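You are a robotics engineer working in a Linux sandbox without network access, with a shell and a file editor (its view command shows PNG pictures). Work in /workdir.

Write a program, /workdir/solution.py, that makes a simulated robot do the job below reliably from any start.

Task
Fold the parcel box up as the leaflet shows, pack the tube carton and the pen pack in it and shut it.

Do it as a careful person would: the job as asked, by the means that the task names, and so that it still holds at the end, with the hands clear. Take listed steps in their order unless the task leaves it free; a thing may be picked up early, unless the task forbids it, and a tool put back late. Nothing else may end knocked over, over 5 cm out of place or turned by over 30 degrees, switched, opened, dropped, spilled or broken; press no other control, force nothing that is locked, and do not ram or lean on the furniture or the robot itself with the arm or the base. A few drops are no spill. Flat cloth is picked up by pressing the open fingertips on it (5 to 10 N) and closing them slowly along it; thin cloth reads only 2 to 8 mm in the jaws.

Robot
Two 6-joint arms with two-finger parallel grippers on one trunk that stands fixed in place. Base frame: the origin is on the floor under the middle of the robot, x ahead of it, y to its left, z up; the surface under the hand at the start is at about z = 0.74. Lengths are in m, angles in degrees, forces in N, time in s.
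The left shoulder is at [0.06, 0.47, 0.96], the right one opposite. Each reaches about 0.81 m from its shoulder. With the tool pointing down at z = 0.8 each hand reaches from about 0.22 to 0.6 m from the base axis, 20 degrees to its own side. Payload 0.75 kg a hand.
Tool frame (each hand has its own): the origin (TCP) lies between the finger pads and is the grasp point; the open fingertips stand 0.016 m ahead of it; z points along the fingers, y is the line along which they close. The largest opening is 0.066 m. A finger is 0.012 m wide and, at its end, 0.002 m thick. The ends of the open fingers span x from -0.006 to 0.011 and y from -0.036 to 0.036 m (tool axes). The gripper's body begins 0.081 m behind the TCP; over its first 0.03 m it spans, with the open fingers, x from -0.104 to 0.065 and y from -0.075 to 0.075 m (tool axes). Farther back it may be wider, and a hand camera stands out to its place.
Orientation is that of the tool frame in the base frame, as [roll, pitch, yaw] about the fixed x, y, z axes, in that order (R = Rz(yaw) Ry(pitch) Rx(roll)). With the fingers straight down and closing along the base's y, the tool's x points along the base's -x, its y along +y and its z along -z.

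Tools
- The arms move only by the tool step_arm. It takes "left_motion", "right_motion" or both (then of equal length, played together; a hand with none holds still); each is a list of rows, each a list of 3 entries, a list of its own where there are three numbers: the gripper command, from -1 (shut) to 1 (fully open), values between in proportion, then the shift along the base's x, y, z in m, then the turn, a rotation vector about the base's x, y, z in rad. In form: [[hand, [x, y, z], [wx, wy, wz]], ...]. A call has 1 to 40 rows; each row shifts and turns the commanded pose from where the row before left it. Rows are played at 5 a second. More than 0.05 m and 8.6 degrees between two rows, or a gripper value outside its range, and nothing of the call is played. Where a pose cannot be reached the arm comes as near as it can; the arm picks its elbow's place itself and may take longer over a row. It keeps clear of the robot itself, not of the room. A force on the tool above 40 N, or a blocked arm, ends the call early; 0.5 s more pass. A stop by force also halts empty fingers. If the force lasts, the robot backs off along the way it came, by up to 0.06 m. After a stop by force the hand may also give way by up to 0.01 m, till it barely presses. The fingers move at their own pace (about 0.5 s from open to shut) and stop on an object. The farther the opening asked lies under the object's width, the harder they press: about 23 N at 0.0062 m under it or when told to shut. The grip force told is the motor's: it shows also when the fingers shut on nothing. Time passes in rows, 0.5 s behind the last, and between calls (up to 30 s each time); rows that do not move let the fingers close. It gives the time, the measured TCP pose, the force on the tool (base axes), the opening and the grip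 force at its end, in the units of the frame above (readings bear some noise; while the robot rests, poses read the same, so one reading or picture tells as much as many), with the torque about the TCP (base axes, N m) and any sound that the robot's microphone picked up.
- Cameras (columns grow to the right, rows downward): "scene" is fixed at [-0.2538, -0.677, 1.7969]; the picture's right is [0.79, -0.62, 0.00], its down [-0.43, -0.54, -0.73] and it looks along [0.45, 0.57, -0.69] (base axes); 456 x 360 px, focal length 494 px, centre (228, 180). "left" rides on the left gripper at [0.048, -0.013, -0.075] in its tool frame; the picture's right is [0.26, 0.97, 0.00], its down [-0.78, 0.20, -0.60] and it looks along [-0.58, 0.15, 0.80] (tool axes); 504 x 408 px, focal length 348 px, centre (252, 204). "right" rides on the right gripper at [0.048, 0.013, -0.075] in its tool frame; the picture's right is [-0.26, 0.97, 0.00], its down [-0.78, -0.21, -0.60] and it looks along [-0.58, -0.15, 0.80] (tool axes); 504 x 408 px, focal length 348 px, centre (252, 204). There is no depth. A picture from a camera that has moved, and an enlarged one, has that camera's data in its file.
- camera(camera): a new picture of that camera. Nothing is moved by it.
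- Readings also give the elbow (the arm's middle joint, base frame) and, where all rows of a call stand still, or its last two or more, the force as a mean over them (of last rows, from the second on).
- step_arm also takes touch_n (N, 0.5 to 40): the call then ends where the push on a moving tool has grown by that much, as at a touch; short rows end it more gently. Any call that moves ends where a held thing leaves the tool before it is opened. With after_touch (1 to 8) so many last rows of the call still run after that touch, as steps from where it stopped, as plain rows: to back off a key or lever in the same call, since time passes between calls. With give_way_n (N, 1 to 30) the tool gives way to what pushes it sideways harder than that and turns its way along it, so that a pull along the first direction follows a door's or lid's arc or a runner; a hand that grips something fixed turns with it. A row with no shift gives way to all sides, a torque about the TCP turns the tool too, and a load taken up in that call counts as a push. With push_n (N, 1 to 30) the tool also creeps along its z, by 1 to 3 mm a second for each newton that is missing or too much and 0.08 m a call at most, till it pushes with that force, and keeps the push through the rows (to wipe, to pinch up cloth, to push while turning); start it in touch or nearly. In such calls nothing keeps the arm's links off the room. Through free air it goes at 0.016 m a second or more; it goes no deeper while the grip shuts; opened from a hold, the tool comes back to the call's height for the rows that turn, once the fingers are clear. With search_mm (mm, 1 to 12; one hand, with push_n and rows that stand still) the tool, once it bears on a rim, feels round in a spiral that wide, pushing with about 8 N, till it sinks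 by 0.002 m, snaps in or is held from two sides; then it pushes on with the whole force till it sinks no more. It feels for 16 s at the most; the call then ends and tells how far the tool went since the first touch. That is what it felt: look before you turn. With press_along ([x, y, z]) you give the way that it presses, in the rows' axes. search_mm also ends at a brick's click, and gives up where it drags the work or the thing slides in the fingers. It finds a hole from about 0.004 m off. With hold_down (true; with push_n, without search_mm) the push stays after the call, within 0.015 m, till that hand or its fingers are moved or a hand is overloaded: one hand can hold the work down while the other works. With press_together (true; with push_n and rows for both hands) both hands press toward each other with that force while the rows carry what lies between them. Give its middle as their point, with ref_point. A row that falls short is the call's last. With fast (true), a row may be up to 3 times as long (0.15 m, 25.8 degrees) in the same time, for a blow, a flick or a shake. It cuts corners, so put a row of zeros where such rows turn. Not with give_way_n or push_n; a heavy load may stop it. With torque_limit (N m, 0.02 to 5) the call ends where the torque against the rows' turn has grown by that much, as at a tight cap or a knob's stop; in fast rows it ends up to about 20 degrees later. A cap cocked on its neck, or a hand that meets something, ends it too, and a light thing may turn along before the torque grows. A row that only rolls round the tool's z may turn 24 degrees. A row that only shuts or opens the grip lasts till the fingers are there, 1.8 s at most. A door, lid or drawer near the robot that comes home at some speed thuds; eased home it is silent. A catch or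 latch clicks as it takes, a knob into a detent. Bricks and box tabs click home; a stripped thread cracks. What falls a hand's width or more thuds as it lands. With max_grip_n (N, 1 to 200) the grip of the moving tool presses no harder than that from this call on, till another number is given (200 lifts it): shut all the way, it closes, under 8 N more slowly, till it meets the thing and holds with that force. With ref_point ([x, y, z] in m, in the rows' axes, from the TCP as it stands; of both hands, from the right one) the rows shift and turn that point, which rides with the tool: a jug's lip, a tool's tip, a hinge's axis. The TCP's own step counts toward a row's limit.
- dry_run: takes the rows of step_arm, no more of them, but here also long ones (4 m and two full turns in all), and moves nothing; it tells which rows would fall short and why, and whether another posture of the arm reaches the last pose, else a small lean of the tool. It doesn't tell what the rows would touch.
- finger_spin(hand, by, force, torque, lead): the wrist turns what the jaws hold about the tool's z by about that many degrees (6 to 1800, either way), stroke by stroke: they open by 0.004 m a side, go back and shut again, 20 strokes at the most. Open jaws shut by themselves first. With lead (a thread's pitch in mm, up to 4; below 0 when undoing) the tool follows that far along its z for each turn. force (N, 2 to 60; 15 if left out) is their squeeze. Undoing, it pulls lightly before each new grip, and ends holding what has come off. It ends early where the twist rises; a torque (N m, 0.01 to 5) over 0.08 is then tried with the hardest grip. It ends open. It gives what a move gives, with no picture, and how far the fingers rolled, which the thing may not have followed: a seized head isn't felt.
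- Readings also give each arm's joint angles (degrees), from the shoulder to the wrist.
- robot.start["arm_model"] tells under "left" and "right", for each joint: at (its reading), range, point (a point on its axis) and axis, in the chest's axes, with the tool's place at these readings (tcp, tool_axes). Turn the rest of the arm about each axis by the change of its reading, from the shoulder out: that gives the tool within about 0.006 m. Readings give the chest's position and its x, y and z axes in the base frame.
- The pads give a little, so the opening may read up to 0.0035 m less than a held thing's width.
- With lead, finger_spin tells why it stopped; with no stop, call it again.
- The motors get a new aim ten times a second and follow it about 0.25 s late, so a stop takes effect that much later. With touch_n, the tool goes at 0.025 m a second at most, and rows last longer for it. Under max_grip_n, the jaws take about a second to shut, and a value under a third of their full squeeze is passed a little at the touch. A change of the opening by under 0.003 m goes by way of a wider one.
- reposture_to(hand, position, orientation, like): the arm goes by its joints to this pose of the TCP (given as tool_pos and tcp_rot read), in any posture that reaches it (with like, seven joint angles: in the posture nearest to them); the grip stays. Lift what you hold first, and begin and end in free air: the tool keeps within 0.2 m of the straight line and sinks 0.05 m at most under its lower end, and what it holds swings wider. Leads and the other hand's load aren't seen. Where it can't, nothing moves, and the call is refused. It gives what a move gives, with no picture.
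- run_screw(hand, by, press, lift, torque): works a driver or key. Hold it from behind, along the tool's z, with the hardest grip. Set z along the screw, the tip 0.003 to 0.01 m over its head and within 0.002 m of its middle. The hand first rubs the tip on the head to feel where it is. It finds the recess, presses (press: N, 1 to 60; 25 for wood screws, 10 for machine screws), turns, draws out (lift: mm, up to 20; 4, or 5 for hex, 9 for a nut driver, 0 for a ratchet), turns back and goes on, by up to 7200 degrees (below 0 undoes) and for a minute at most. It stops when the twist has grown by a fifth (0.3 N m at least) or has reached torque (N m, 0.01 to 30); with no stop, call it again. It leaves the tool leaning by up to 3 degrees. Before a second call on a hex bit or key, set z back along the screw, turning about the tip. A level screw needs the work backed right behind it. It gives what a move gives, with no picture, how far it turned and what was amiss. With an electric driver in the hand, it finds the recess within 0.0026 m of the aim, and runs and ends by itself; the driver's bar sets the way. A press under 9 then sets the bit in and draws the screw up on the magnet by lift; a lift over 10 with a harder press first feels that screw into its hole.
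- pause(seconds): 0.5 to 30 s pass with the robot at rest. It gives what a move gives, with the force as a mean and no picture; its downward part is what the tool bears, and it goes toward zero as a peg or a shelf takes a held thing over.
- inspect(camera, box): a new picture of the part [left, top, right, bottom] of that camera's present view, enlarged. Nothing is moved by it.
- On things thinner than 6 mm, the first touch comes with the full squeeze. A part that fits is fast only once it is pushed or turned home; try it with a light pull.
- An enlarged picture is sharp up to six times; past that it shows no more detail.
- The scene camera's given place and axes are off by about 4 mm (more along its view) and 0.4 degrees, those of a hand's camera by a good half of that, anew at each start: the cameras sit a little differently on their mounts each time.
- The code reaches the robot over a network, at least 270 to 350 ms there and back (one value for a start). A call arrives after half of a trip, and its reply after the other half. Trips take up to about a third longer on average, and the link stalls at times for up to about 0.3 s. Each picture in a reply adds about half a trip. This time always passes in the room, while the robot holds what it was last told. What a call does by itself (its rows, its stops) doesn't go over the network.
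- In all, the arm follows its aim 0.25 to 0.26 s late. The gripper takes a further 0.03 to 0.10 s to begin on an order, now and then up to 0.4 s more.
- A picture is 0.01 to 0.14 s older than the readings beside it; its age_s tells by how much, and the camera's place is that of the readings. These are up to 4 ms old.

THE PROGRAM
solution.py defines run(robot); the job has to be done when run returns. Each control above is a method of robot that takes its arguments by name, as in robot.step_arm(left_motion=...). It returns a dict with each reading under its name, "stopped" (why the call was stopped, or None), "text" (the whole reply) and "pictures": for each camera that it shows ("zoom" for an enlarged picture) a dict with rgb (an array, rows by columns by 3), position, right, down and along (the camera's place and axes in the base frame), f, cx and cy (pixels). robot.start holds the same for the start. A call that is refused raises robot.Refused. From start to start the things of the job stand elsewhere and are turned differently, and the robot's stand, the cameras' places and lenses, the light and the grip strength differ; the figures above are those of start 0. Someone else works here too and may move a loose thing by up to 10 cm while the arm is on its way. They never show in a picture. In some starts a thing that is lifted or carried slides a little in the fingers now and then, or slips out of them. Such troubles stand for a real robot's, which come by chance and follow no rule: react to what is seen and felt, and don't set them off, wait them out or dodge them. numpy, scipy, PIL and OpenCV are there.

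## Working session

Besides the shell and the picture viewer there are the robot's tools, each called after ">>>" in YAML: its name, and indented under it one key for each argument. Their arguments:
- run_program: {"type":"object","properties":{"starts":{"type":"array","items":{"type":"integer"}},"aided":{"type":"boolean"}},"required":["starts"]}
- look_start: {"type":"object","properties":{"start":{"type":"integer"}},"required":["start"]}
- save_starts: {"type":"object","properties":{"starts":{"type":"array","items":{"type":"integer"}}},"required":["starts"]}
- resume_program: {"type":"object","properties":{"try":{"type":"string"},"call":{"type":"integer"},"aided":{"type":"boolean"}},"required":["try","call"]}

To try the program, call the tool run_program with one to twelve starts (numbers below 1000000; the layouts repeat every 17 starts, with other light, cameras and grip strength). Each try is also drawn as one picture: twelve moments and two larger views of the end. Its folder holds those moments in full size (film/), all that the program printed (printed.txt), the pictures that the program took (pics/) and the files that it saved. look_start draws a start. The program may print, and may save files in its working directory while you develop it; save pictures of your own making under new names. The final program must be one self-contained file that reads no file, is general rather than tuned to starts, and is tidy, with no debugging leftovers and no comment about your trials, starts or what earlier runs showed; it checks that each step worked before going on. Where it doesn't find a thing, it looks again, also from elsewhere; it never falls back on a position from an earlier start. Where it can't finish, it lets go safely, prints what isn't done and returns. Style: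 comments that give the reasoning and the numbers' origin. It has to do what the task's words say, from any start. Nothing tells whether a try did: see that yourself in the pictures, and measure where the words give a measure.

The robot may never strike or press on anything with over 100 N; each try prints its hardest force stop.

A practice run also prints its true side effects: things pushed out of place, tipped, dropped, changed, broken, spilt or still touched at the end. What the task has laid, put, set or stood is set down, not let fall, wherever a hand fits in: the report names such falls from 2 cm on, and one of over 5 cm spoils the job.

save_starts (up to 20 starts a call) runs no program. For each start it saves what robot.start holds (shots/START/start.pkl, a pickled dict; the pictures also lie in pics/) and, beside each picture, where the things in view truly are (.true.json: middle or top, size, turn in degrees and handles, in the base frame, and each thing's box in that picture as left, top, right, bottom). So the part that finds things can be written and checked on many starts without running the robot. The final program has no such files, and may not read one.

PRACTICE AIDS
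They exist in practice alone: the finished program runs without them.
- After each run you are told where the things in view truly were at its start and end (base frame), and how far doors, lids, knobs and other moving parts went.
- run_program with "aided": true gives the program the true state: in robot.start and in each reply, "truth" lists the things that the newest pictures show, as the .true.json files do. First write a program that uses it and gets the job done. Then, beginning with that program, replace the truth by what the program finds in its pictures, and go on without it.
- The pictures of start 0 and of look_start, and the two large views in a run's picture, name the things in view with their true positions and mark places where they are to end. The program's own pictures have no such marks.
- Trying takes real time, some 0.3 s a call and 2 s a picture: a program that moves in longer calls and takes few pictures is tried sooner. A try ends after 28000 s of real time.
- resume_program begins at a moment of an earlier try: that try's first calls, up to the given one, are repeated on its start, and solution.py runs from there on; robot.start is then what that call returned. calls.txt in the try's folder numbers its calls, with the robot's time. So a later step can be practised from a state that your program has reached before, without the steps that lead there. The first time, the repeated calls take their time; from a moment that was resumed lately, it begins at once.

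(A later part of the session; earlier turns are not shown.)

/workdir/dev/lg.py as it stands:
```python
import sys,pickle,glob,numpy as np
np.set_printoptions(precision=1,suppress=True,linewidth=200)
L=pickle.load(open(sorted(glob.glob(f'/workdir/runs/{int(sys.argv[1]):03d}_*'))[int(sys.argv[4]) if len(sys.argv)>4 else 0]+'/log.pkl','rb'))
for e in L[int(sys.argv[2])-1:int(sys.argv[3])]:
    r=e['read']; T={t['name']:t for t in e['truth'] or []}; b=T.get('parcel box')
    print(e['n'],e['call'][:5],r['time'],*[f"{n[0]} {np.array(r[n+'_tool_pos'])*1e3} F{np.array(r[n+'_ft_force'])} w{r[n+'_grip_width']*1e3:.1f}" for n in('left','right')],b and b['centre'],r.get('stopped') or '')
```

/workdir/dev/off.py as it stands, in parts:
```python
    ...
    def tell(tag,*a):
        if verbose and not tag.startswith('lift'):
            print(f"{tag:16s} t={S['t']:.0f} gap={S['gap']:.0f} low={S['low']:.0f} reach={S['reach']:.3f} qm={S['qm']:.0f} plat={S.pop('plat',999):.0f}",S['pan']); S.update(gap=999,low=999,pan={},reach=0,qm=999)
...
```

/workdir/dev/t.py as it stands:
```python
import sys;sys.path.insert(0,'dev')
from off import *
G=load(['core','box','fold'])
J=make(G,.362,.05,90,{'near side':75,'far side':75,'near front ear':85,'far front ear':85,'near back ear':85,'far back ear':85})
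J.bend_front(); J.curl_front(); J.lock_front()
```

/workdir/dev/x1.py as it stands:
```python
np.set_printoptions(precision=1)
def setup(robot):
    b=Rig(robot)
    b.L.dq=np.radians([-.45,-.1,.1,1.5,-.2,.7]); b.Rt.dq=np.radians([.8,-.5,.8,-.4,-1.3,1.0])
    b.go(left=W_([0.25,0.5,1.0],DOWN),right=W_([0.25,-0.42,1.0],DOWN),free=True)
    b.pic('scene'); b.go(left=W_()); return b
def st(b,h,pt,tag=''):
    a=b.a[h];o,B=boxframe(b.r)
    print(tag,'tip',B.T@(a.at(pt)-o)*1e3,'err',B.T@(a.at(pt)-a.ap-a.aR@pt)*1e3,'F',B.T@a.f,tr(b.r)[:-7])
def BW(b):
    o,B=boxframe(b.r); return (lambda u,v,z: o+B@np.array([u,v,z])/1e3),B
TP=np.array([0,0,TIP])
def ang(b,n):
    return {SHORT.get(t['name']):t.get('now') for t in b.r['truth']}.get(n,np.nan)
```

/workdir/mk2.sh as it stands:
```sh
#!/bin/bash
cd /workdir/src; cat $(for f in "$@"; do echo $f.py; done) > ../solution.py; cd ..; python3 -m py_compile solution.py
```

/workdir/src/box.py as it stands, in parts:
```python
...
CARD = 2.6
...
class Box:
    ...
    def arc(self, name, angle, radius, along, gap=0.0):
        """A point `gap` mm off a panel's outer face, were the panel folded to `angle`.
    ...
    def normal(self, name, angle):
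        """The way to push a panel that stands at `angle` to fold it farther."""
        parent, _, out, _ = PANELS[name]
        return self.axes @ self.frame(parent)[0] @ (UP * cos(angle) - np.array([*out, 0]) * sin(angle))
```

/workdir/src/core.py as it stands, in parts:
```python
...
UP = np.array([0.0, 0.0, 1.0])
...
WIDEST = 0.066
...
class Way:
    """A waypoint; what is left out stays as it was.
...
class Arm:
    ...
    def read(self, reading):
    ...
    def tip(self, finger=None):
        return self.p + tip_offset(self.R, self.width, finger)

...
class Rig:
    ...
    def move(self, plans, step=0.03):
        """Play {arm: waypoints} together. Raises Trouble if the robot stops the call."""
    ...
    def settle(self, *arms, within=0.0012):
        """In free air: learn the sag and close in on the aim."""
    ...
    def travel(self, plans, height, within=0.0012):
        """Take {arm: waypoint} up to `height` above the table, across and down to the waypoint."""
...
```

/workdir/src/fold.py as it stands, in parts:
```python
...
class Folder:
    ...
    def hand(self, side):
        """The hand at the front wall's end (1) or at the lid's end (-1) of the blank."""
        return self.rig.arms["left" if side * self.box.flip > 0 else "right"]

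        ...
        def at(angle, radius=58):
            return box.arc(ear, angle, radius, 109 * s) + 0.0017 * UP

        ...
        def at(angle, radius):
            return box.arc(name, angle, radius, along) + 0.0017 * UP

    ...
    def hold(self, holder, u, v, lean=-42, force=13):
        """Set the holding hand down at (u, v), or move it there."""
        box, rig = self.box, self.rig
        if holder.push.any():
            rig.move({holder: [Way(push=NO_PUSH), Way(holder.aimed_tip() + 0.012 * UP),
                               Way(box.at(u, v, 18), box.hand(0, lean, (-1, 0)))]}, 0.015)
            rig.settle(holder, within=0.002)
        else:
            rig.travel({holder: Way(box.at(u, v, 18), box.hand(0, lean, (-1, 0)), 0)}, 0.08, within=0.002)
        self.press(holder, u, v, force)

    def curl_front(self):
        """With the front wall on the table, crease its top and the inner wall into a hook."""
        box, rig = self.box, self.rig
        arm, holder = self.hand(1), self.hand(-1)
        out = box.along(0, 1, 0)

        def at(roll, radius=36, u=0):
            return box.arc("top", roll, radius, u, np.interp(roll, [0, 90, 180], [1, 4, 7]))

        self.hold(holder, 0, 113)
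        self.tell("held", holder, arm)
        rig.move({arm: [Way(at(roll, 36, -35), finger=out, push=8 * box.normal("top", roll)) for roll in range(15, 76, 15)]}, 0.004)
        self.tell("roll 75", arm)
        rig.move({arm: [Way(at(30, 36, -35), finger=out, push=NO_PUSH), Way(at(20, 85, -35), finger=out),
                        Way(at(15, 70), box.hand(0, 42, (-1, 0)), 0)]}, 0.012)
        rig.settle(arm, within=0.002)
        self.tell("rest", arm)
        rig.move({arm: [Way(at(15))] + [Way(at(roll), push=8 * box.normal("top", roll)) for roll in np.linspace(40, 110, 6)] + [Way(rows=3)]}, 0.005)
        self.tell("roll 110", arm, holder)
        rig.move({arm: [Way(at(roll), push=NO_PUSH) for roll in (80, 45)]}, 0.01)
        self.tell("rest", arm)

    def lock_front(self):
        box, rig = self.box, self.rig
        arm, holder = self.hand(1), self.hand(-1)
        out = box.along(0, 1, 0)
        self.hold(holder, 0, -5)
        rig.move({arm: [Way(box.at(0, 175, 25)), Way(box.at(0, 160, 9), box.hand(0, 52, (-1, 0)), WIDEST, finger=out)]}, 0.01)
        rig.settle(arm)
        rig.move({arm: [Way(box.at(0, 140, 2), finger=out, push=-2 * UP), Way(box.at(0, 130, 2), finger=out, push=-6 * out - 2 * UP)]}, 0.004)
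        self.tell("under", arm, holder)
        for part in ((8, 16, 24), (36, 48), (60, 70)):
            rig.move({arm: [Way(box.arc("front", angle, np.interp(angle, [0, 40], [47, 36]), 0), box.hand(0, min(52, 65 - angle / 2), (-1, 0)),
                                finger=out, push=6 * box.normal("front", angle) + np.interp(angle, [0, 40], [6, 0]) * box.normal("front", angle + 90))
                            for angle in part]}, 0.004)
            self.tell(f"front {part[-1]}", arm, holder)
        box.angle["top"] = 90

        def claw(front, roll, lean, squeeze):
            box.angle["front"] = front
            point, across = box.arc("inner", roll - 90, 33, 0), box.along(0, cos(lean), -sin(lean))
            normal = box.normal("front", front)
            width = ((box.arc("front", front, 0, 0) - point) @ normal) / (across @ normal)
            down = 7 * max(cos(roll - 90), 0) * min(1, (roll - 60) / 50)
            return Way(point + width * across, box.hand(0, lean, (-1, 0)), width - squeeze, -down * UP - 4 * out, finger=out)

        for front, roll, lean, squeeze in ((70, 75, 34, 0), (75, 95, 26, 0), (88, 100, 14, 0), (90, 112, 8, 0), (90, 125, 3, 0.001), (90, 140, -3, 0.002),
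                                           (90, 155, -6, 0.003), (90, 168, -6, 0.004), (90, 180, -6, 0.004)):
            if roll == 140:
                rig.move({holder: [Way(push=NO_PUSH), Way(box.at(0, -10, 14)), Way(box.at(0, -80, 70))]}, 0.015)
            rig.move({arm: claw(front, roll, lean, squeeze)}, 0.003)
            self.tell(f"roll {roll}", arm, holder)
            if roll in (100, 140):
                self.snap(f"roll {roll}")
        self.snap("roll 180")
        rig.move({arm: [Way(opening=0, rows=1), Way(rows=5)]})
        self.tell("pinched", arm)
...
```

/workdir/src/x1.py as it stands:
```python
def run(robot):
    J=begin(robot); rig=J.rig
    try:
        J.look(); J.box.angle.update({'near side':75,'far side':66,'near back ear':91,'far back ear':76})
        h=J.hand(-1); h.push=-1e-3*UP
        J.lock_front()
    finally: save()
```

```bash
cd /workdir && sed -i 's/if roll == 140:/if roll == 112:/' src/fold.py; sed -i '/h.push=/d' src/x1.py; ./mk2.sh core box fold dev x1; python3 - <<'E'
s=open('/workdir/src/fold.py').read()
s=s.replace("rig.travel({holder: Way(box.at(u, v, 18), box.hand(0, lean, (-1, 0)), 0)}, 0.08, within=0.002)","near = np.linalg.norm(holder.tip() - box.at(u, v, 18)) < 0.03\n            rig.travel({holder: Way(box.at(u, v, 18), box.hand(0, lean, (-1, 0)), 0)}, 0.018 if near else 0.08, within=0.002)")
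open('/workdir/src/fold.py','w').write(s)
E
./mk2.sh core box fold dev x1; python3 dev/t.py | cut -c1-100 | tail -10 | head -4
```

```text
roll 95          t=58 gap=63 low=24 reach=0.394 qm=41 plat=116 {'L front': (0, 0), 'L top': (3, 8), 
roll 100         t=59 gap=28 low=24 reach=0.430 qm=37 plat=116 {'L front': (0, 0), 'L inner': (0, 4)
roll 112         t=64 gap=28 low=24 reach=0.481 qm=20 plat=116 {'L front': (0, 0), 'L top': (4, 12),
roll 125         t=65 gap=84 low=87 reach=0.458 qm=33 plat=119 {'L front': (0, 0), 'L top': (4, 20),
```

>>> resume_program:
  try: "037_start1"
  call: 165
  aided: true

```text
start 1: the program crashed; ended at 452 s after 8 calls; force stops 1, the hardest at 40 N; side effects: post box is still touched; post box inner is still touched; picture: runs/039_start1/film.png
truly, at the start (base frame, m): parcel box middle [0.424, 0.027, 0.741], turned 172.0 degrees; tube carton middle [0.349, 0.321, 0.749], turned -64.0 degrees; parcel box inside top [0.424, 0.025, 0.743], turned 172.0 degrees; pen pack middle [0.441, -0.358, 0.749], turned 44.0 degrees; parcel box right front ear middle [0.326, 0.148, 0.741], turned to -0.0 degrees (shut 90.0, open 0.0); parcel box inner wall middle [0.445, 0.181, 0.741], turned to 0.0 degrees (shut 90.0, open 0.0); parcel box wall top middle [0.442, 0.156, 0.741], turned to -0.0 degrees (shut 90.0, open 0.0); parcel box front wall middle [0.438, 0.13, 0.741], turned to -0.0 degrees (shut 90.0, open 0.0); parcel box right lid wing middle [0.294, -0.164, 0.741], turned to 0.0 degrees (shut 90.0, open 0.0); parcel box lid middle [0.398, -0.175, 0.741], turned to 0.0 degrees (shut 90.0, open 0.0); parcel box back wall middle [0.411, -0.077, 0.741], turned to -0.0 degrees (shut 90.0, open 0.0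); parcel box left front ear middle [0.552, 0.117, 0.741], turned to -0.0 degrees (shut 90.0, open 0.0); parcel box lid flap middle [0.385, -0.269, 0.741], turned to 0.0 degrees (shut 90.0, open 0.0); parcel box left lid wing middle [0.501, -0.191, 0.741], turned to 0.0 degrees (shut 90.0, open 0.0); parcel box left side middle [0.538, 0.012, 0.741], turned to 0.0 degrees (shut 90.0, open 0.0); parcel box left back ear middle [0.524, -0.091, 0.741], turned to 0.0 degrees (shut 90.0, open 0.0)
truly, at the end (base frame, m): parcel box middle [0.365, 0.039, 0.741], turned -179.0 degrees; tube carton middle [0.401, 0.518, 0.749], turned 1.0 degrees; parcel box inside top [0.365, 0.037, 0.743], turned -179.0 degrees; pen pack middle [0.441, -0.358, 0.749], turned 44.0 degrees; parcel box inner wall middle [0.362, 0.172, 0.774], turned to 3.4 degrees (shut 90.0, open 0.0); parcel box wall top middle [0.362, 0.166, 0.75], turned to 68.3 degrees (shut 90.0, open 0.0); parcel box front wall middle [0.363, 0.143, 0.744], turned to 5.9 degrees (shut 90.0, open 0.0); parcel box back wall middle [0.367, -0.065, 0.741], turned to 0.0 degrees (shut 90.0, open 0.0); parcel box left side middle [0.466, 0.041, 0.762], turned to 66.1 degrees (shut 90.0, open 0.0); parcel box left back ear middle [0.445, -0.044, 0.772], turned to 76.0 degrees (shut 90.0, open 0.0); parcel box right back ear middle [0.294, -0.04, 0.77], turned to 90.8 degrees (shut 90.0, open 0.0); parcel box right side middle [0.268, 0.037, 0.763], turned to 74.9 degrees (shut 90.0, open 0.0); parcel box left front ear middle [0.438, 0.124, 0.773], turned to 80.4 degrees (shut 90.0, open 0.0); parcel box right front ear middle [0.293, 0.115, 0.771], turned to 91.8 degrees (shut 90.0, open 0.0); parcel box lid middle [0.369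, -0.164, 0.742], turned to -0.0 degrees (shut 90.0, open 0.0); parcel box left lid wing middle [0.474, -0.165, 0.742], turned to 0.3 degrees (shut 90.0, open 0.0)
truly, parts that move: parcel box right front ear turns from 90 (shut) to 0 (open) degrees: -0 at the start, -0 to 91.8 on the way, 91.8 at the end; parcel box inner wall turns from 90 (shut) to 0 (open) degrees: 0 at the start, 0 to 3.4 on the way, 3.4 at the end; parcel box wall top turns from 90 (shut) to 0 (open) degrees: -0 at the start, -0 to 68.3 on the way, 68.3 at the end; parcel box front wall turns from 90 (shut) to 0 (open) degrees: -0 at the start, -0.1 to 5.9 on the way, 5.9 at the end; parcel box right lid wing turns from 90 (shut) to 0 (open) degrees: 0 at the start, 0 to 0 on the way, 0 at the end; parcel box lid turns from 90 (shut) to 0 (open) degrees: 0 at the start, -0.1 to 0 on the way, -0 at the end; parcel box back wall turns from 90 (shut) to 0 (open) degrees: -0 at the start, -0.1 to 0.1 on the way, 0 at the end; parcel box left front ear turns from 90 (shut) to 0 (open) degrees: -0 at the start, -0 to 80.4 on the way, 80.4 at the end
Traceback (most recent call last):
  File "solution.py", line 782, in run
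    J.lock_front()
    ~~~~~~~~~~~~^^
  File "solution.py", line 651, in lock_front
    rig.move({arm: [Way(box.at(0, 175, 25)), Way(box.at(0, 160, 9), box.hand(0, 52, (-1, 0)), WIDEST, finger=out)]}, 0.01)
    ~~~~~~~~^^^^^^^^^^^^^^^^^^^^^^^^^^^^^^^^^^^^^^^^^^^^^^^^^^^^^^^^^^^^^^^^^^^^^^^^^^^^^^^^^^^^^^^^^^^^^^^^^^^^^^^^^^^^^^
  File "solution.py", line 264, in move
    raise Trouble(self.reply["stopped"] or short[0])
<run_path>.Trouble: stopped in row 5 (left hand): the force on the tool passed its limit at 40 N (the readings are from after the stop); the commanded pose is now the measured one
```

```bash
cd /workdir && python3 dev/lg.py 39 6 8; python3 - <<'E'
s=open('/workdir/src/fold.py').read()
s=s.replace("[Way(box.at(0, 175, 25)), Way(box.at(0, 160, 9), box.hand(0, 52, (-1, 0)), WIDEST, finger=out)]","[Way(box.at(0, 190, 42), box.hand(0, 52, (-1, 0))), Way(opening=WIDEST, rows=3), Way(box.at(0, 165, 10), finger=out)]")
s=s.replace('''        self.tell("rest", arm)

    def lock''','''        self.tell("rest", arm)
        box.angle["top"] = 52

    def lock''')
open('/workdir/src/fold.py','w').write(s)
E
./mk2.sh core box fold dev x1; python3 dev/t.py | cut -c1-150 | tail -17 | head -6
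```

```text
6 step_ 447.3 l [363.7 210.1 775.6] F[ 0.  -0.3  0.6] w0.1 r [370.7  22.5 770.3] F[-1.4 -1.5  0.2] w0.2 [0.365, 0.039, 0.742] 
7 step_ 450.0 l [363.5 210.1 775.5] F[-0.2  0.4  0.5] w0.1 r [371.7  22.7 757.6] F[-1.9 -3.  17.4] w0.2 [0.365, 0.039, 0.741] 
8 step_ 451.9 l [366.5 213.1 779.1] F[-1.5  1.4  6.1] w64.7 r [372.   23.2 758. ] F[-0.5 -0.6  1.6] w0.2 [0.365, 0.039, 0.741] stopped in row 5 (left hand): the force on the tool passed its limit at 40 N (the readings are from after the stop); the commanded pose is now the measured one
roll 110         t=36 gap=13 low=24 reach=0.341 qm=37 plat=116 {}
rest             t=38 gap=21 low=24 reach=0.337 qm=39 plat=116 {}
under            t=51 gap=39 low=21 reach=0.577 qm=2 plat=116 {'L inner': (0, 16), 'L top': (1, 0)}
front 24         t=53 gap=95 low=23 reach=0.341 qm=35 plat=116 {'L top': (0, 4), 'L inner': (0, 20)}
front 48         t=54 gap=75 low=24 reach=0.361 qm=38 plat=116 {'L inner': (0, 36)}
front 70         t=56 gap=51 low=24 reach=0.390 qm=41 plat=116 {}
```

>>> resume_program:
  try: "037_start1"
  call: 165
  aided: true

```text
start 1: the program crashed; ended at 461 s after 12 calls; force stops 1, the hardest at 40 N; side effects: post box is still touched; picture: runs/040_start1/film.png
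truly, at the start (base frame, m): parcel box middle [0.424, 0.027, 0.741], turned 172.0 degrees; tube carton middle [0.349, 0.321, 0.749], turned -64.0 degrees; parcel box inside top [0.424, 0.025, 0.743], turned 172.0 degrees; pen pack middle [0.441, -0.358, 0.749], turned 44.0 degrees; parcel box right front ear middle [0.326, 0.148, 0.741], turned to -0.0 degrees (shut 90.0, open 0.0); parcel box inner wall middle [0.445, 0.181, 0.741], turned to 0.0 degrees (shut 90.0, open 0.0); parcel box wall top middle [0.442, 0.156, 0.741], turned to -0.0 degrees (shut 90.0, open 0.0); parcel box front wall middle [0.438, 0.13, 0.741], turned to -0.0 degrees (shut 90.0, open 0.0); parcel box right lid wing middle [0.294, -0.164, 0.741], turned to 0.0 degrees (shut 90.0, open 0.0); parcel box lid middle [0.398, -0.175, 0.741], turned to 0.0 degrees (shut 90.0, open 0.0); parcel box back wall middle [0.411, -0.077, 0.741], turned to -0.0 degrees (shut 90.0, open 0.0); parcel box left front ear middle [0.552, 0.117, 0.741], turned to -0.0 degrees (shut 90.0, open 0.0); parcel box lid flap middle [0.385, -0.269, 0.741], turned to 0.0 degrees (shut 90.0, open 0.0); parcel box left lid wing middle [0.501, -0.191, 0.741], turned to 0.0 degrees (shut 90.0, open 0.0); parcel box left side middle [0.538, 0.012, 0.741], turned to 0.0 degrees (shut 90.0, open 0.0); parcel box left back ear middle [0.524, -0.091, 0.741], turned to 0.0 degrees (shut 90.0, open 0.0)
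truly, at the end (base frame, m): parcel box middle [0.365, 0.039, 0.741], turned -179.0 degrees; tube carton middle [0.401, 0.518, 0.749], turned 1.0 degrees; parcel box inside top [0.365, 0.038, 0.743], turned -179.0 degrees; pen pack middle [0.441, -0.358, 0.749], turned 44.0 degrees; parcel box inner wall middle [0.362, 0.183, 0.765], turned to 1.4 degrees (shut 90.0, open 0.0); parcel box wall top middle [0.362, 0.168, 0.744], turned to 52.4 degrees (shut 90.0, open 0.0); parcel box front wall middle [0.363, 0.144, 0.742], turned to 0.0 degrees (shut 90.0, open 0.0); parcel box left front ear middle [0.438, 0.124, 0.773], turned to 80.4 degrees (shut 90.0, open 0.0); parcel box back wall middle [0.367, -0.065, 0.742], turned to 0.0 degrees (shut 90.0, open 0.0); parcel box right front ear middle [0.294, 0.115, 0.771], turned to 91.8 degrees (shut 90.0, open 0.0); parcel box left side middle [0.466, 0.041, 0.762], turned to 66.1 degrees (shut 90.0, open 0.0); parcel box right back ear middle [0.294, -0.04, 0.77], turned to 90.8 degrees (shut 90.0, open 0.0); parcel box left back ear middle [0.445, -0.043, 0.772], turned to 76.0 degrees (shut 90.0, open 0.0); parcel box right side middle [0.268, 0.037, 0.763], turned to 74.9 degrees (shut 90.0, open 0.0); parcel box lid middle [0.369, -0.164, 0.742], turned to -0.0 degrees (shut 90.0, open 0.0); parcel box left lid wing middle [0.474, -0.165, 0.742], turned to 0.3 degrees (shut 90.0, open 0.0)
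truly, parts that move: parcel box right front ear turns from 90 (shut) to 0 (open) degrees: -0 at the start, -0 to 91.8 on the way, 91.8 at the end; parcel box inner wall turns from 90 (shut) to 0 (open) degrees: 0 at the start, 0 to 1.4 on the way, 1.4 at the end; parcel box wall top turns from 90 (shut) to 0 (open) degrees: -0 at the start, -0 to 52.5 on the way, 52.4 at the end; parcel box front wall turns from 90 (shut) to 0 (open) degrees: -0 at the start, -0.1 to -0 on the way, 0 at the end; parcel box right lid wing turns from 90 (shut) to 0 (open) degrees: 0 at the start, 0 to 0 on the way, 0 at the end; parcel box lid turns from 90 (shut) to 0 (open) degrees: 0 at the start, 0 to 0 on the way, -0 at the end; parcel box back wall turns from 90 (shut) to 0 (open) degrees: -0 at the start, -0.1 to 0.1 on the way, 0 at the end; parcel box left front ear turns from 90 (shut) to 0 (open) degrees: -0 at the start, -0 to 80.4 on the way, 80.4 at the end
Traceback (most recent call last):
  File "solution.py", line 783, in run
    J.lock_front()
    ~~~~~~~~~~~~^^
  File "solution.py", line 654, in lock_front
    rig.move({arm: [Way(box.at(0, 140, 2), finger=out, push=-2 * UP), Way(box.at(0, 130, 2), finger=out, push=-6 * out - 2 * UP)]}, 0.004)
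    ~~~~~~~~^^^^^^^^^^^^^^^^^^^^^^^^^^^^^^^^^^^^^^^^^^^^^^^^^^^^^^^^^^^^^^^^^^^^^^^^^^^^^^^^^^^^^^^^^^^^^^^^^^^^^^^^^^^^^^^^^^^^^^^^^^^^^^
  File "solution.py", line 264, in move
    raise Trouble(self.reply["stopped"] or short[0])
<run_path>.Trouble: stopped in row 10 (left hand): the force on the tool passed its limit at 40 N (the readings are from after the stop); the commanded pose is now the measured one
```

```bash
cd /workdir && python3 dev/lg.py 40 9 12
python3 - <<'E'
s=open('/workdir/src/fold.py').read()
s=s.replace("[Way(box.at(0, 140, 2), finger=out, push=-2 * UP), Way(box.at(0, 130, 2), finger=out, push=-6 * out - 2 * UP)]","[Way(box.at(0, 145, 7), finger=out), Way(box.at(0, 133, 7), finger=out, push=-4 * out)]")
s=s.replace("np.interp(angle, [0, 40], [47, 36])","np.interp(angle, [0, 48], [50, 36])")
s=s.replace("for part in ((8, 16, 24), (36, 48), (60, 70)):","for part in ((14, 24), (36, 48), (60, 70)):")
open('/workdir/src/fold.py','w').write(s)
E
./mk2.sh core box fold dev x1
```

```text
9 step_ 454.7 l [369.  197.8 787.2] F[-1.1  0.3 -2.7] w65.9 r [371.4  23.1 757.6] F[ 0.1  1.4 15. ] w0.2 [0.365, 0.039, 0.741] 
10 step_ 456.0 l [366.7 197.3 787. ] F[ 1.6 -0.3 -3.4] w65.9 r [371.4  23.1 757.6] F[-0.6  1.  15.5] w0.2 [0.365, 0.039, 0.741] 
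11 step_ 457.2 l [368.4 196.6 788.1] F[-1.2 -0.4 -1.5] w65.9 r [371.4  23.1 757.6] F[ 0.5  0.6 16.3] w0.2 [0.365, 0.039, 0.741] 
12 step_ 460.6 l [374.8 166.8 781. ] F[-0.6 -2.5  1.7] w65.8 r [371.5  23.3 757.8] F[ 0.5 -1.   2.9] w0.2 [0.365, 0.039, 0.741] stopped in row 10 (left hand): the force on the tool passed its limit at 40 N (the readings are from after the stop); the commanded pose is now the measured one
```

>>> resume_program:
  try: "037_start1"
  call: 165
  aided: true

```text
start 1: the program ran to its end; ended at 489 s after 32 calls; force stops 0; side effects: none; picture: runs/041_start1/film.png
truly, at the start (base frame, m): parcel box middle [0.424, 0.027, 0.741], turned 172.0 degrees; tube carton middle [0.349, 0.321, 0.749], turned -64.0 degrees; parcel box inside top [0.424, 0.025, 0.743], turned 172.0 degrees; pen pack middle [0.441, -0.358, 0.749], turned 44.0 degrees; parcel box right front ear middle [0.326, 0.148, 0.741], turned to -0.0 degrees (shut 90.0, open 0.0); parcel box inner wall middle [0.445, 0.181, 0.741], turned to 0.0 degrees (shut 90.0, open 0.0); parcel box wall top middle [0.442, 0.156, 0.741], turned to -0.0 degrees (shut 90.0, open 0.0); parcel box front wall middle [0.438, 0.13, 0.741], turned to -0.0 degrees (shut 90.0, open 0.0); parcel box right lid wing middle [0.294, -0.164, 0.741], turned to 0.0 degrees (shut 90.0, open 0.0); parcel box lid middle [0.398, -0.175, 0.741], turned to 0.0 degrees (shut 90.0, open 0.0); parcel box back wall middle [0.411, -0.077, 0.741], turned to -0.0 degrees (shut 90.0, open 0.0); parcel box left front ear middle [0.552, 0.117, 0.741], turned to -0.0 degrees (shut 90.0, open 0.0); parcel box lid flap middle [0.385, -0.269, 0.741], turned to 0.0 degrees (shut 90.0, open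 0.0); parcel box left lid wing middle [0.501, -0.191, 0.741], turned to 0.0 degrees (shut 90.0, open 0.0); parcel box left side middle [0.538, 0.012, 0.741], turned to 0.0 degrees (shut 90.0, open 0.0); parcel box left back ear middle [0.524, -0.091, 0.741], turned to 0.0 degrees (shut 90.0, open 0.0)
truly, at the end (base frame, m): parcel box middle [0.368, 0.006, 0.742], turned 180.0 degrees; tube carton middle [0.401, 0.518, 0.749], turned 1.0 degrees; parcel box inside top [0.368, 0.005, 0.743], turned 180.0 degrees; pen pack middle [0.441, -0.358, 0.749], turned 44.0 degrees; parcel box inner wall middle [0.369, 0.129, 0.778], turned to 1.5 degrees (shut 90.0, open 0.0); parcel box wall top middle [0.369, 0.132, 0.753], turned to 86.5 degrees (shut 90.0, open 0.0); parcel box front wall middle [0.369, 0.11, 0.745], turned to 9.6 degrees (shut 90.0, open 0.0); parcel box right front ear middle [0.298, 0.084, 0.771], turned to 92.2 degrees (shut 90.0, open 0.0); parcel box left back ear middle [0.444, -0.079, 0.771], turned to 76.0 degrees (shut 90.0, open 0.0); parcel box back wall middle [0.368, -0.098, 0.742], turned to -0.2 degrees (shut 90.0, open 0.0); parcel box right back ear middle [0.294, -0.071, 0.771], turned to 90.7 degrees (shut 90.0, open 0.0); parcel box left front ear middle [0.442, 0.088, 0.772], turned to 81.1 degrees (shut 90.0, open 0.0); parcel box left side middle [0.468, 0.006, 0.763], turned to 70.1 degrees (shut 90.0, open 0.0); parcel box right side middle [0.27, 0.007, 0.763], turned to 72.7 degrees (shut 90.0, open 0.0); parcel box lid middle [0.367, -0.197, 0.741], turned to 0.1 degrees (shut 90.0, open 0.0); parcel box left lid wing middle [0.471, -0.201, 0.742], turned to 0.3 degrees (shut 90.0, open 0.0)
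truly, parts that move: parcel box right front ear turns from 90 (shut) to 0 (open) degrees: -0 at the start, -0 to 114.9 on the way, 92.2 at the end; parcel box inner wall turns from 90 (shut) to 0 (open) degrees: 0 at the start, -1.7 to 5.7 on the way, 1.5 at the end; parcel box wall top turns from 90 (shut) to 0 (open) degrees: -0 at the start, -0 to 147.2 on the way, 86.5 at the end; parcel box front wall turns from 90 (shut) to 0 (open) degrees: -0 at the start, -0.1 to 47.5 on the way, 9.6 at the end; parcel box right lid wing turns from 90 (shut) to 0 (open) degrees: 0 at the start, 0 to 0 on the way, 0 at the end; parcel box lid turns from 90 (shut) to 0 (open) degrees: 0 at the start, -0.1 to 0.1 on the way, 0.1 at the end; parcel box back wall turns from 90 (shut) to 0 (open) degrees: -0 at the start, -0.9 to 0.1 on the way, -0.2 at the end; parcel box left front ear turns from 90 (shut) to 0 (open) degrees: -0 at the start, -0 to 113.3 on the way, 81.1 at the end
12 under WT=53 FS=66 FFE=80 FBE=76 NS=75 NFE=92 NBE=91 @0.365,0.039,-269 l [ -3.5 110.5  33.8] F[-3.9  4.5  3.6] w66.0 r [ 1.9 -4.7  5.4] F[-2.1 -3.3 17.9] w0.2
13 front 24 FW=10 WT=75 FS=66 FFE=80 FBE=76 NS=75 NFE=92 NBE=91 @0.368,0.037,-270 l [ -2.8 106.6  43.4] F[-3.1 10.2 -2.7] w66.0 r [ 1.7 -4.6  5.4] F[-1.5 -5.6 19.8] w0.2
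14 front 48 FW=21 WT=96 FS=66 FFE=80 FBE=76 NS=75 NFE=92 NBE=91 @0.372,0.034,89 l [-1.4 96.8 47.8] F[-5.  14.9  0.9] w66.0 r [ 1.9 -4.4  5. ] F[-2.1 -8.  21.1] w0.2
15 front 70 FW=38 WT=108 IW=-2 FS=66 FFE=95 FBE=76 NS=75 NFE=92 NBE=91 @0.373,0.033,89 l [-0.  84.6 52.2] F[-7.5 19.6 12. ] w66.0 r [ 2.  -4.2  5.2] F[-2.3 -8.2 20.4] w0.2
16 roll 75 FW=48 WT=88 FS=67 FFE=81 FBE=76 NS=75 NFE=92 NBE=91 @0.373,0.033,89 l [-5.  89.  56.3] F[4.8 2.4 1.6] w40.5 r [ 2.  -4.2  5.3] F[-2.1 -7.3 19.7] w0.2
17 roll 95 FW=25 WT=129 IW=2 FS=72 FFE=101 FBE=76 NS=76 NFE=102 NBE=91 @0.373,0.033,89 l [-4.3 95.2 36.5] F[-5.1 14.9  9.6] w41.9 r [ 2.1 -4.4  5.3] F[-1.9 -6.5 20.3] w0.2
18 roll 100 FW=23 WT=142 IW=5 FS=71 FFE=113 FBE=76 NS=73 NFE=115 NBE=91 @0.373,0.033,89 l [-4.3 81.5 31.5] F[-0.3  9.4  6.1] w41.1 r [ 2.1 -4.4  5.3] F[-0.9 -5.2 19.5] w0.2
22 roll 112 FW=10 WT=143 IW=5 FS=70 FFE=95 FBE=76 NS=73 NFE=95 NBE=91 @0.365,0.019,-270 l [-7.1 81.6 26. ] F[-2.9  3.6  4.5] w40.3 r [  2.5 -60.1  71.1] F[ 2.1  1.7 -2.5] w0.2
23 roll 125 FW=7 WT=144 IW=6 FS=70 FFE=94 FBE=76 NS=73 NFE=94 NBE=91 @0.365,0.018,-270 l [-7.4 83.3 22.6] F[-2.2  3.7  4.5] w37.2 r [  2.2 -59.3  71.2] F[ 2.8  1.8 -2.4] w0.2
24 roll 140 FW=6 WT=147 IW=6 FS=70 FFE=94 FBE=76 NS=73 NFE=95 NBE=91 @0.366,0.014,-270 l [-7.8 87.5 19.4] F[-1.9  2.8  4.8] w28.5 r [  1.2 -55.3  71.3] F[ 1.4  2.6 -1.6] w0.2
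26 roll 155 FW=2 WT=147 IW=6 FS=70 FFE=92 FBE=76 NS=73 NFE=92 NBE=91 @0.366,0.011,-270 l [-7.8 93.1 17.4] F[-2.7  2.9  4.1] w20.6 r [  1.1 -52.4  71.6] F[ 1.9  1.5 -2.4] w0.2
27 roll 168 WT=144 IW=3 FS=70 FFE=88 FBE=76 NS=73 NFE=92 NBE=91 @0.366,0.011,-270 l [-7.5 93.6 21.2] F[ 2.3 -3.2  7.4] w15.9 r [  1.  -52.5  71.9] F[ 2.2  1.6 -1.7] w0.2
28 roll 180 WT=138 FS=70 FFE=84 FBE=76 NS=73 NFE=92 NBE=91 @0.367,0.010,-270 l [-7.9 96.8 26.8] F[-0.1 -1.8 10. ] w11.9 r [  0.  -51.6  72.1] F[ 2.1  1.6 -2.1] w0.2
30 pinched WT=138 FS=70 FFE=84 FBE=76 NS=73 NFE=92 NBE=91 @0.367,0.010,-270 l [-7.9 96.9 27. ] F[-0.  -2.1 10.5] w11.8
31 let go FW=10 WT=86 FS=70 FFE=81 FBE=76 NS=73 NFE=92 NBE=91 @0.368,0.006,90 l [ -5.  113.2  65.1] F[-0.6 -0.  -1.8] w30.4
```

```bash
cd /workdir
python3 - <<'E'
s=open('/workdir/src/fold.py').read()
a=s.index("        rig.move({arm: [Way(box.at(0, 190, 42)"); b=s.index('        box.angle["top"] = 90\n\n        def claw')
s=s[:a]+'''        hook = box.angle["top"]

        def grip(front, radius, opening=None):
            box.angle["front"] = front
            return Way(box.arc("top", hook, radius, 0, -CARD / 2), box.hand(0, 90 - hook - front, (-1, 0)), opening)

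        rig.move({arm: [Way(box.at(0, 185, 35)), grip(0, 65, 0.032)]}, 0.01)
        rig.settle(arm)
        rig.move({arm: [grip(0, 24), Way(opening=0, rows=1), Way(rows=3)] + [grip(front, 24) for front in range(10, 61, 10)]}, 0.006)
        self.tell("gripped", arm, holder)
        rig.move({arm: [grip(40, 24), grip(24, 24), Way(opening=0.032, rows=1), Way(rows=3), grip(24, 70)]}, 0.01)
        self.tell("let go", arm)
        rig.move({arm: [Way(box.at(0, 190, 65)), Way(box.at(0, 165, 10), box.hand(0, 52, (-1, 0)), WIDEST, finger=out)]}, 0.01)
        rig.settle(arm)
        rig.move({arm: [Way(box.at(0, 116, 8), finger=out)]}, 0.008)
        self.tell("under", arm, holder)
        for part in ((24, 36, 48), (60, 70)):
            rig.move({arm: [Way(box.arc("front", angle, 34, 0), box.hand(0, min(52, 65 - angle / 2), (-1, 0)),
                                finger=out, push=min(8, angle / 5) * box.normal("front", angle))
                            for angle in part]}, 0.004)
            self.tell(f"front {part[-1]}", arm, holder)
'''+s[b:]
open('/workdir/src/fold.py','w').write(s)
E
./mk2.sh core box fold dev x1; python3 dev/t.py | cut -c1-150 | tail -18 | head -9
```

```text
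roll 110         t=36 gap=13 low=24 reach=0.341 qm=37 plat=116 {}
rest             t=38 gap=21 low=24 reach=0.337 qm=39 plat=116 {}
gripped          t=52 gap=1 low=24 reach=0.577 qm=2 plat=116 {'L inner': (0, 0)}
let go           t=56 gap=9 low=24 reach=0.490 qm=30 plat=116 {'L inner': (0, 0)}
under            t=62 gap=90 low=24 reach=0.381 qm=35 plat=116 {'L inner': (0, 8), 'L front': (4, 12), 'L top': (5, 12)}
front 48         t=64 gap=73 low=24 reach=0.361 qm=36 plat=116 {'L front': (0, 0), 'L top': (0, 12), 'L inner': (0, 20)}
front 70         t=66 gap=51 low=24 reach=0.390 qm=41 plat=116 {'L inner': (0, 40)}
roll 75          t=67 gap=59 low=24 reach=0.386 qm=41 plat=116 {'L front': (0, 0), 'L top': (1, 0), 'L inner': (4, 0)}
roll 95          t=69 gap=63 low=24 reach=0.394 qm=41 plat=116 {'L front': (0, 0), 'L top': (3, 8), 'L inner': (0, 0)}
```

```bash
cd /workdir && python3 - <<'E'
s=open('/workdir/src/fold.py').read()
s=s.replace('''            return Way(box.arc("top", hook, radius, 0, -CARD / 2), box.hand(0, 90 - hook - front, (-1, 0)), opening)''','''            lean = max(90 - hook - front, 0)
            return Way(box.arc("top", 90 - lean - front, radius, 0, -CARD / 2), box.hand(0, lean, (-1, 0)), opening)''').replace("range(10, 61, 10)]}, 0.006)","(10, 20, 30, 40, 48, 56)]}, 0.006)")
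open('/workdir/src/fold.py','w').write(s)
E
./mk2.sh core box fold dev x1; python3 dev/t.py | cut -c1-150 | tail -16 | head -2
```

```text
gripped          t=52 gap=39 low=24 reach=0.577 qm=2 plat=116 {'L inner': (0, 16)}
let go           t=56 gap=49 low=24 reach=0.435 qm=40 plat=116 {'L inner': (0, 0)}
```

>>> resume_program:
  try: "037_start1"
  call: 165
  aided: true

```text
start 1: the program crashed; ended at 481 s after 21 calls; force stops 0; side effects: post box is still touched; post box front is still touched; picture: runs/042_start1/film.png
truly, at the start (base frame, m): parcel box middle [0.424, 0.027, 0.741], turned 172.0 degrees; tube carton middle [0.349, 0.321, 0.749], turned -64.0 degrees; parcel box inside top [0.424, 0.025, 0.743], turned 172.0 degrees; pen pack middle [0.441, -0.358, 0.749], turned 44.0 degrees; parcel box right front ear middle [0.326, 0.148, 0.741], turned to -0.0 degrees (shut 90.0, open 0.0); parcel box inner wall middle [0.445, 0.181, 0.741], turned to 0.0 degrees (shut 90.0, open 0.0); parcel box wall top middle [0.442, 0.156, 0.741], turned to -0.0 degrees (shut 90.0, open 0.0); parcel box front wall middle [0.438, 0.13, 0.741], turned to -0.0 degrees (shut 90.0, open 0.0); parcel box right lid wing middle [0.294, -0.164, 0.741], turned to 0.0 degrees (shut 90.0, open 0.0); parcel box lid middle [0.398, -0.175, 0.741], turned to 0.0 degrees (shut 90.0, open 0.0); parcel box back wall middle [0.411, -0.077, 0.741], turned to -0.0 degrees (shut 90.0, open 0.0); parcel box left front ear middle [0.552, 0.117, 0.741], turned to -0.0 degrees (shut 90.0, open 0.0); parcel box lid flap middle [0.385, -0.269, 0.741], turned to 0.0 degrees (shut 90.0, open 0.0); parcel box left lid wing middle [0.501, -0.191, 0.741], turned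 to 0.0 degrees (shut 90.0, open 0.0); parcel box left side middle [0.538, 0.012, 0.741], turned to 0.0 degrees (shut 90.0, open 0.0); parcel box left back ear middle [0.524, -0.091, 0.741], turned to 0.0 degrees (shut 90.0, open 0.0)
truly, at the end (base frame, m): parcel box middle [0.365, 0.039, 0.741], turned -178.0 degrees; tube carton middle [0.401, 0.518, 0.749], turned 1.0 degrees; parcel box inside top [0.365, 0.038, 0.743], turned -178.0 degrees; pen pack middle [0.441, -0.358, 0.749], turned 44.0 degrees; parcel box inner wall middle [0.363, 0.125, 0.811], turned to -0.7 degrees (shut 90.0, open 0.0); parcel box wall top middle [0.362, 0.135, 0.787], turned to 41.6 degrees (shut 90.0, open 0.0); parcel box front wall middle [0.362, 0.129, 0.763], turned to 70.6 degrees (shut 90.0, open 0.0); parcel box right front ear middle [0.293, 0.115, 0.771], turned to 92.4 degrees (shut 90.0, open 0.0); parcel box left front ear middle [0.437, 0.124, 0.773], turned to 81.0 degrees (shut 90.0, open 0.0); parcel box back wall middle [0.367, -0.065, 0.742], turned to 0.1 degrees (shut 90.0, open 0.0); parcel box left side middle [0.465, 0.042, 0.762], turned to 67.4 degrees (shut 90.0, open 0.0); parcel box right back ear middle [0.294, -0.04, 0.77], turned to 90.7 degrees (shut 90.0, open 0.0); parcel box left back ear middle [0.444, -0.043, 0.772], turned to 76.0 degrees (shut 90.0, open 0.0); parcel box right side middle [0.267, 0.037, 0.763], turned to 74.9 degrees (shut 90.0, open 0.0); parcel box lid middle [0.37, -0.164, 0.742], turned to -0.1 degrees (shut 90.0, open 0.0); parcel box left lid wing middle [0.474, -0.164, 0.742], turned to 0.3 degrees (shut 90.0, open 0.0)
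truly, parts that move: parcel box right front ear turns from 90 (shut) to 0 (open) degrees: -0 at the start, -0 to 92.4 on the way, 92.4 at the end; parcel box inner wall turns from 90 (shut) to 0 (open) degrees: 0 at the start, -0.7 to 6.4 on the way, -0.7 at the end; parcel box wall top turns from 90 (shut) to 0 (open) degrees: -0 at the start, -0 to 95.6 on the way, 41.6 at the end; parcel box front wall turns from 90 (shut) to 0 (open) degrees: -0 at the start, -0.1 to 77.3 on the way, 70.6 at the end; parcel box right lid wing turns from 90 (shut) to 0 (open) degrees: 0 at the start, 0 to 0 on the way, 0 at the end; parcel box lid turns from 90 (shut) to 0 (open) degrees: 0 at the start, -0.1 to 0 on the way, -0.1 at the end; parcel box back wall turns from 90 (shut) to 0 (open) degrees: -0 at the start, -0.1 to 0.1 on the way, 0.1 at the end; parcel box left front ear turns from 90 (shut) to 0 (open) degrees: -0 at the start, -0 to 97 on the way, 81 at the end
11 gripped FW=43 WT=49 FS=66 FFE=80 FBE=76 NS=75 NFE=92 NBE=91 @0.364,0.039,-268 l [  3.  115.1  56.4] F[-4.   5.3 -2.5] w1.9 r [ 0.8 -4.4  5.4] F[-1.5 -1.8 16. ] w0.2
12 let go FW=18 WT=53 FS=66 FFE=80 FBE=76 NS=75 NFE=92 NBE=91 @0.364,0.039,-268 l [  1.1 141.4  83.8] F[-0.7  0.3 -2.2] w31.9
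17 under FW=47 WT=96 IW=6 FS=67 FFE=97 FBE=76 NS=75 NFE=92 NBE=91 @0.365,0.039,-268 l [ 0.8 98.7 33.7] F[-3.1  4.5  3.7] w65.6 r [-0.1 -4.3  5.4] F[-1.4 -2.3 17.1] w0.2
18 front 48 FW=56 WT=53 FS=67 FFE=81 FBE=76 NS=75 NFE=92 NBE=91 @0.365,0.039,-268 l [ 1.9 76.  51.3] F[ 0.2  5.1 -4.2] w66.1 r [ 0.  -4.4  5.4] F[-2.1 -1.7 18. ] w0.2
19 front 70 FW=77 WT=52 FS=67 FFE=88 FBE=76 NS=75 NFE=92 NBE=91 @0.365,0.039,-268 l [-0.1 62.6 52.6] F[-1.   4.3 -0.5] w66.1 r [-0.1 -4.3  5.4] F[-1.8 -1.7 18.7] w0.2
20 roll 75 FW=72 WT=41 FS=67 FFE=82 FBE=76 NS=75 NFE=92 NBE=91 @0.365,0.039,-268 l [-2.1 79.8 56.9] F[1.6 1.3 3.8] w40.8 r [ 0.  -4.4  5.4] F[-1.5 -0.4 16.8] w0.2
Traceback (most recent call last):
  File "solution.py", line 796, in run
    J.lock_front()
    ~~~~~~~~~~~~^^
  File "solution.py", line 688, in lock_front
    rig.move({arm: claw(front, roll, lean, squeeze)}, 0.003)
    ~~~~~~~~^^^^^^^^^^^^^^^^^^^^^^^^^^^^^^^^^^^^^^^^^^^^^^^^
  File "solution.py", line 264, in move
    raise Trouble(self.reply["stopped"] or short[0])
<run_path>.Trouble: stopped in row 1 (left hand): the held thing left the tool; the commanded pose is now the measured one
```

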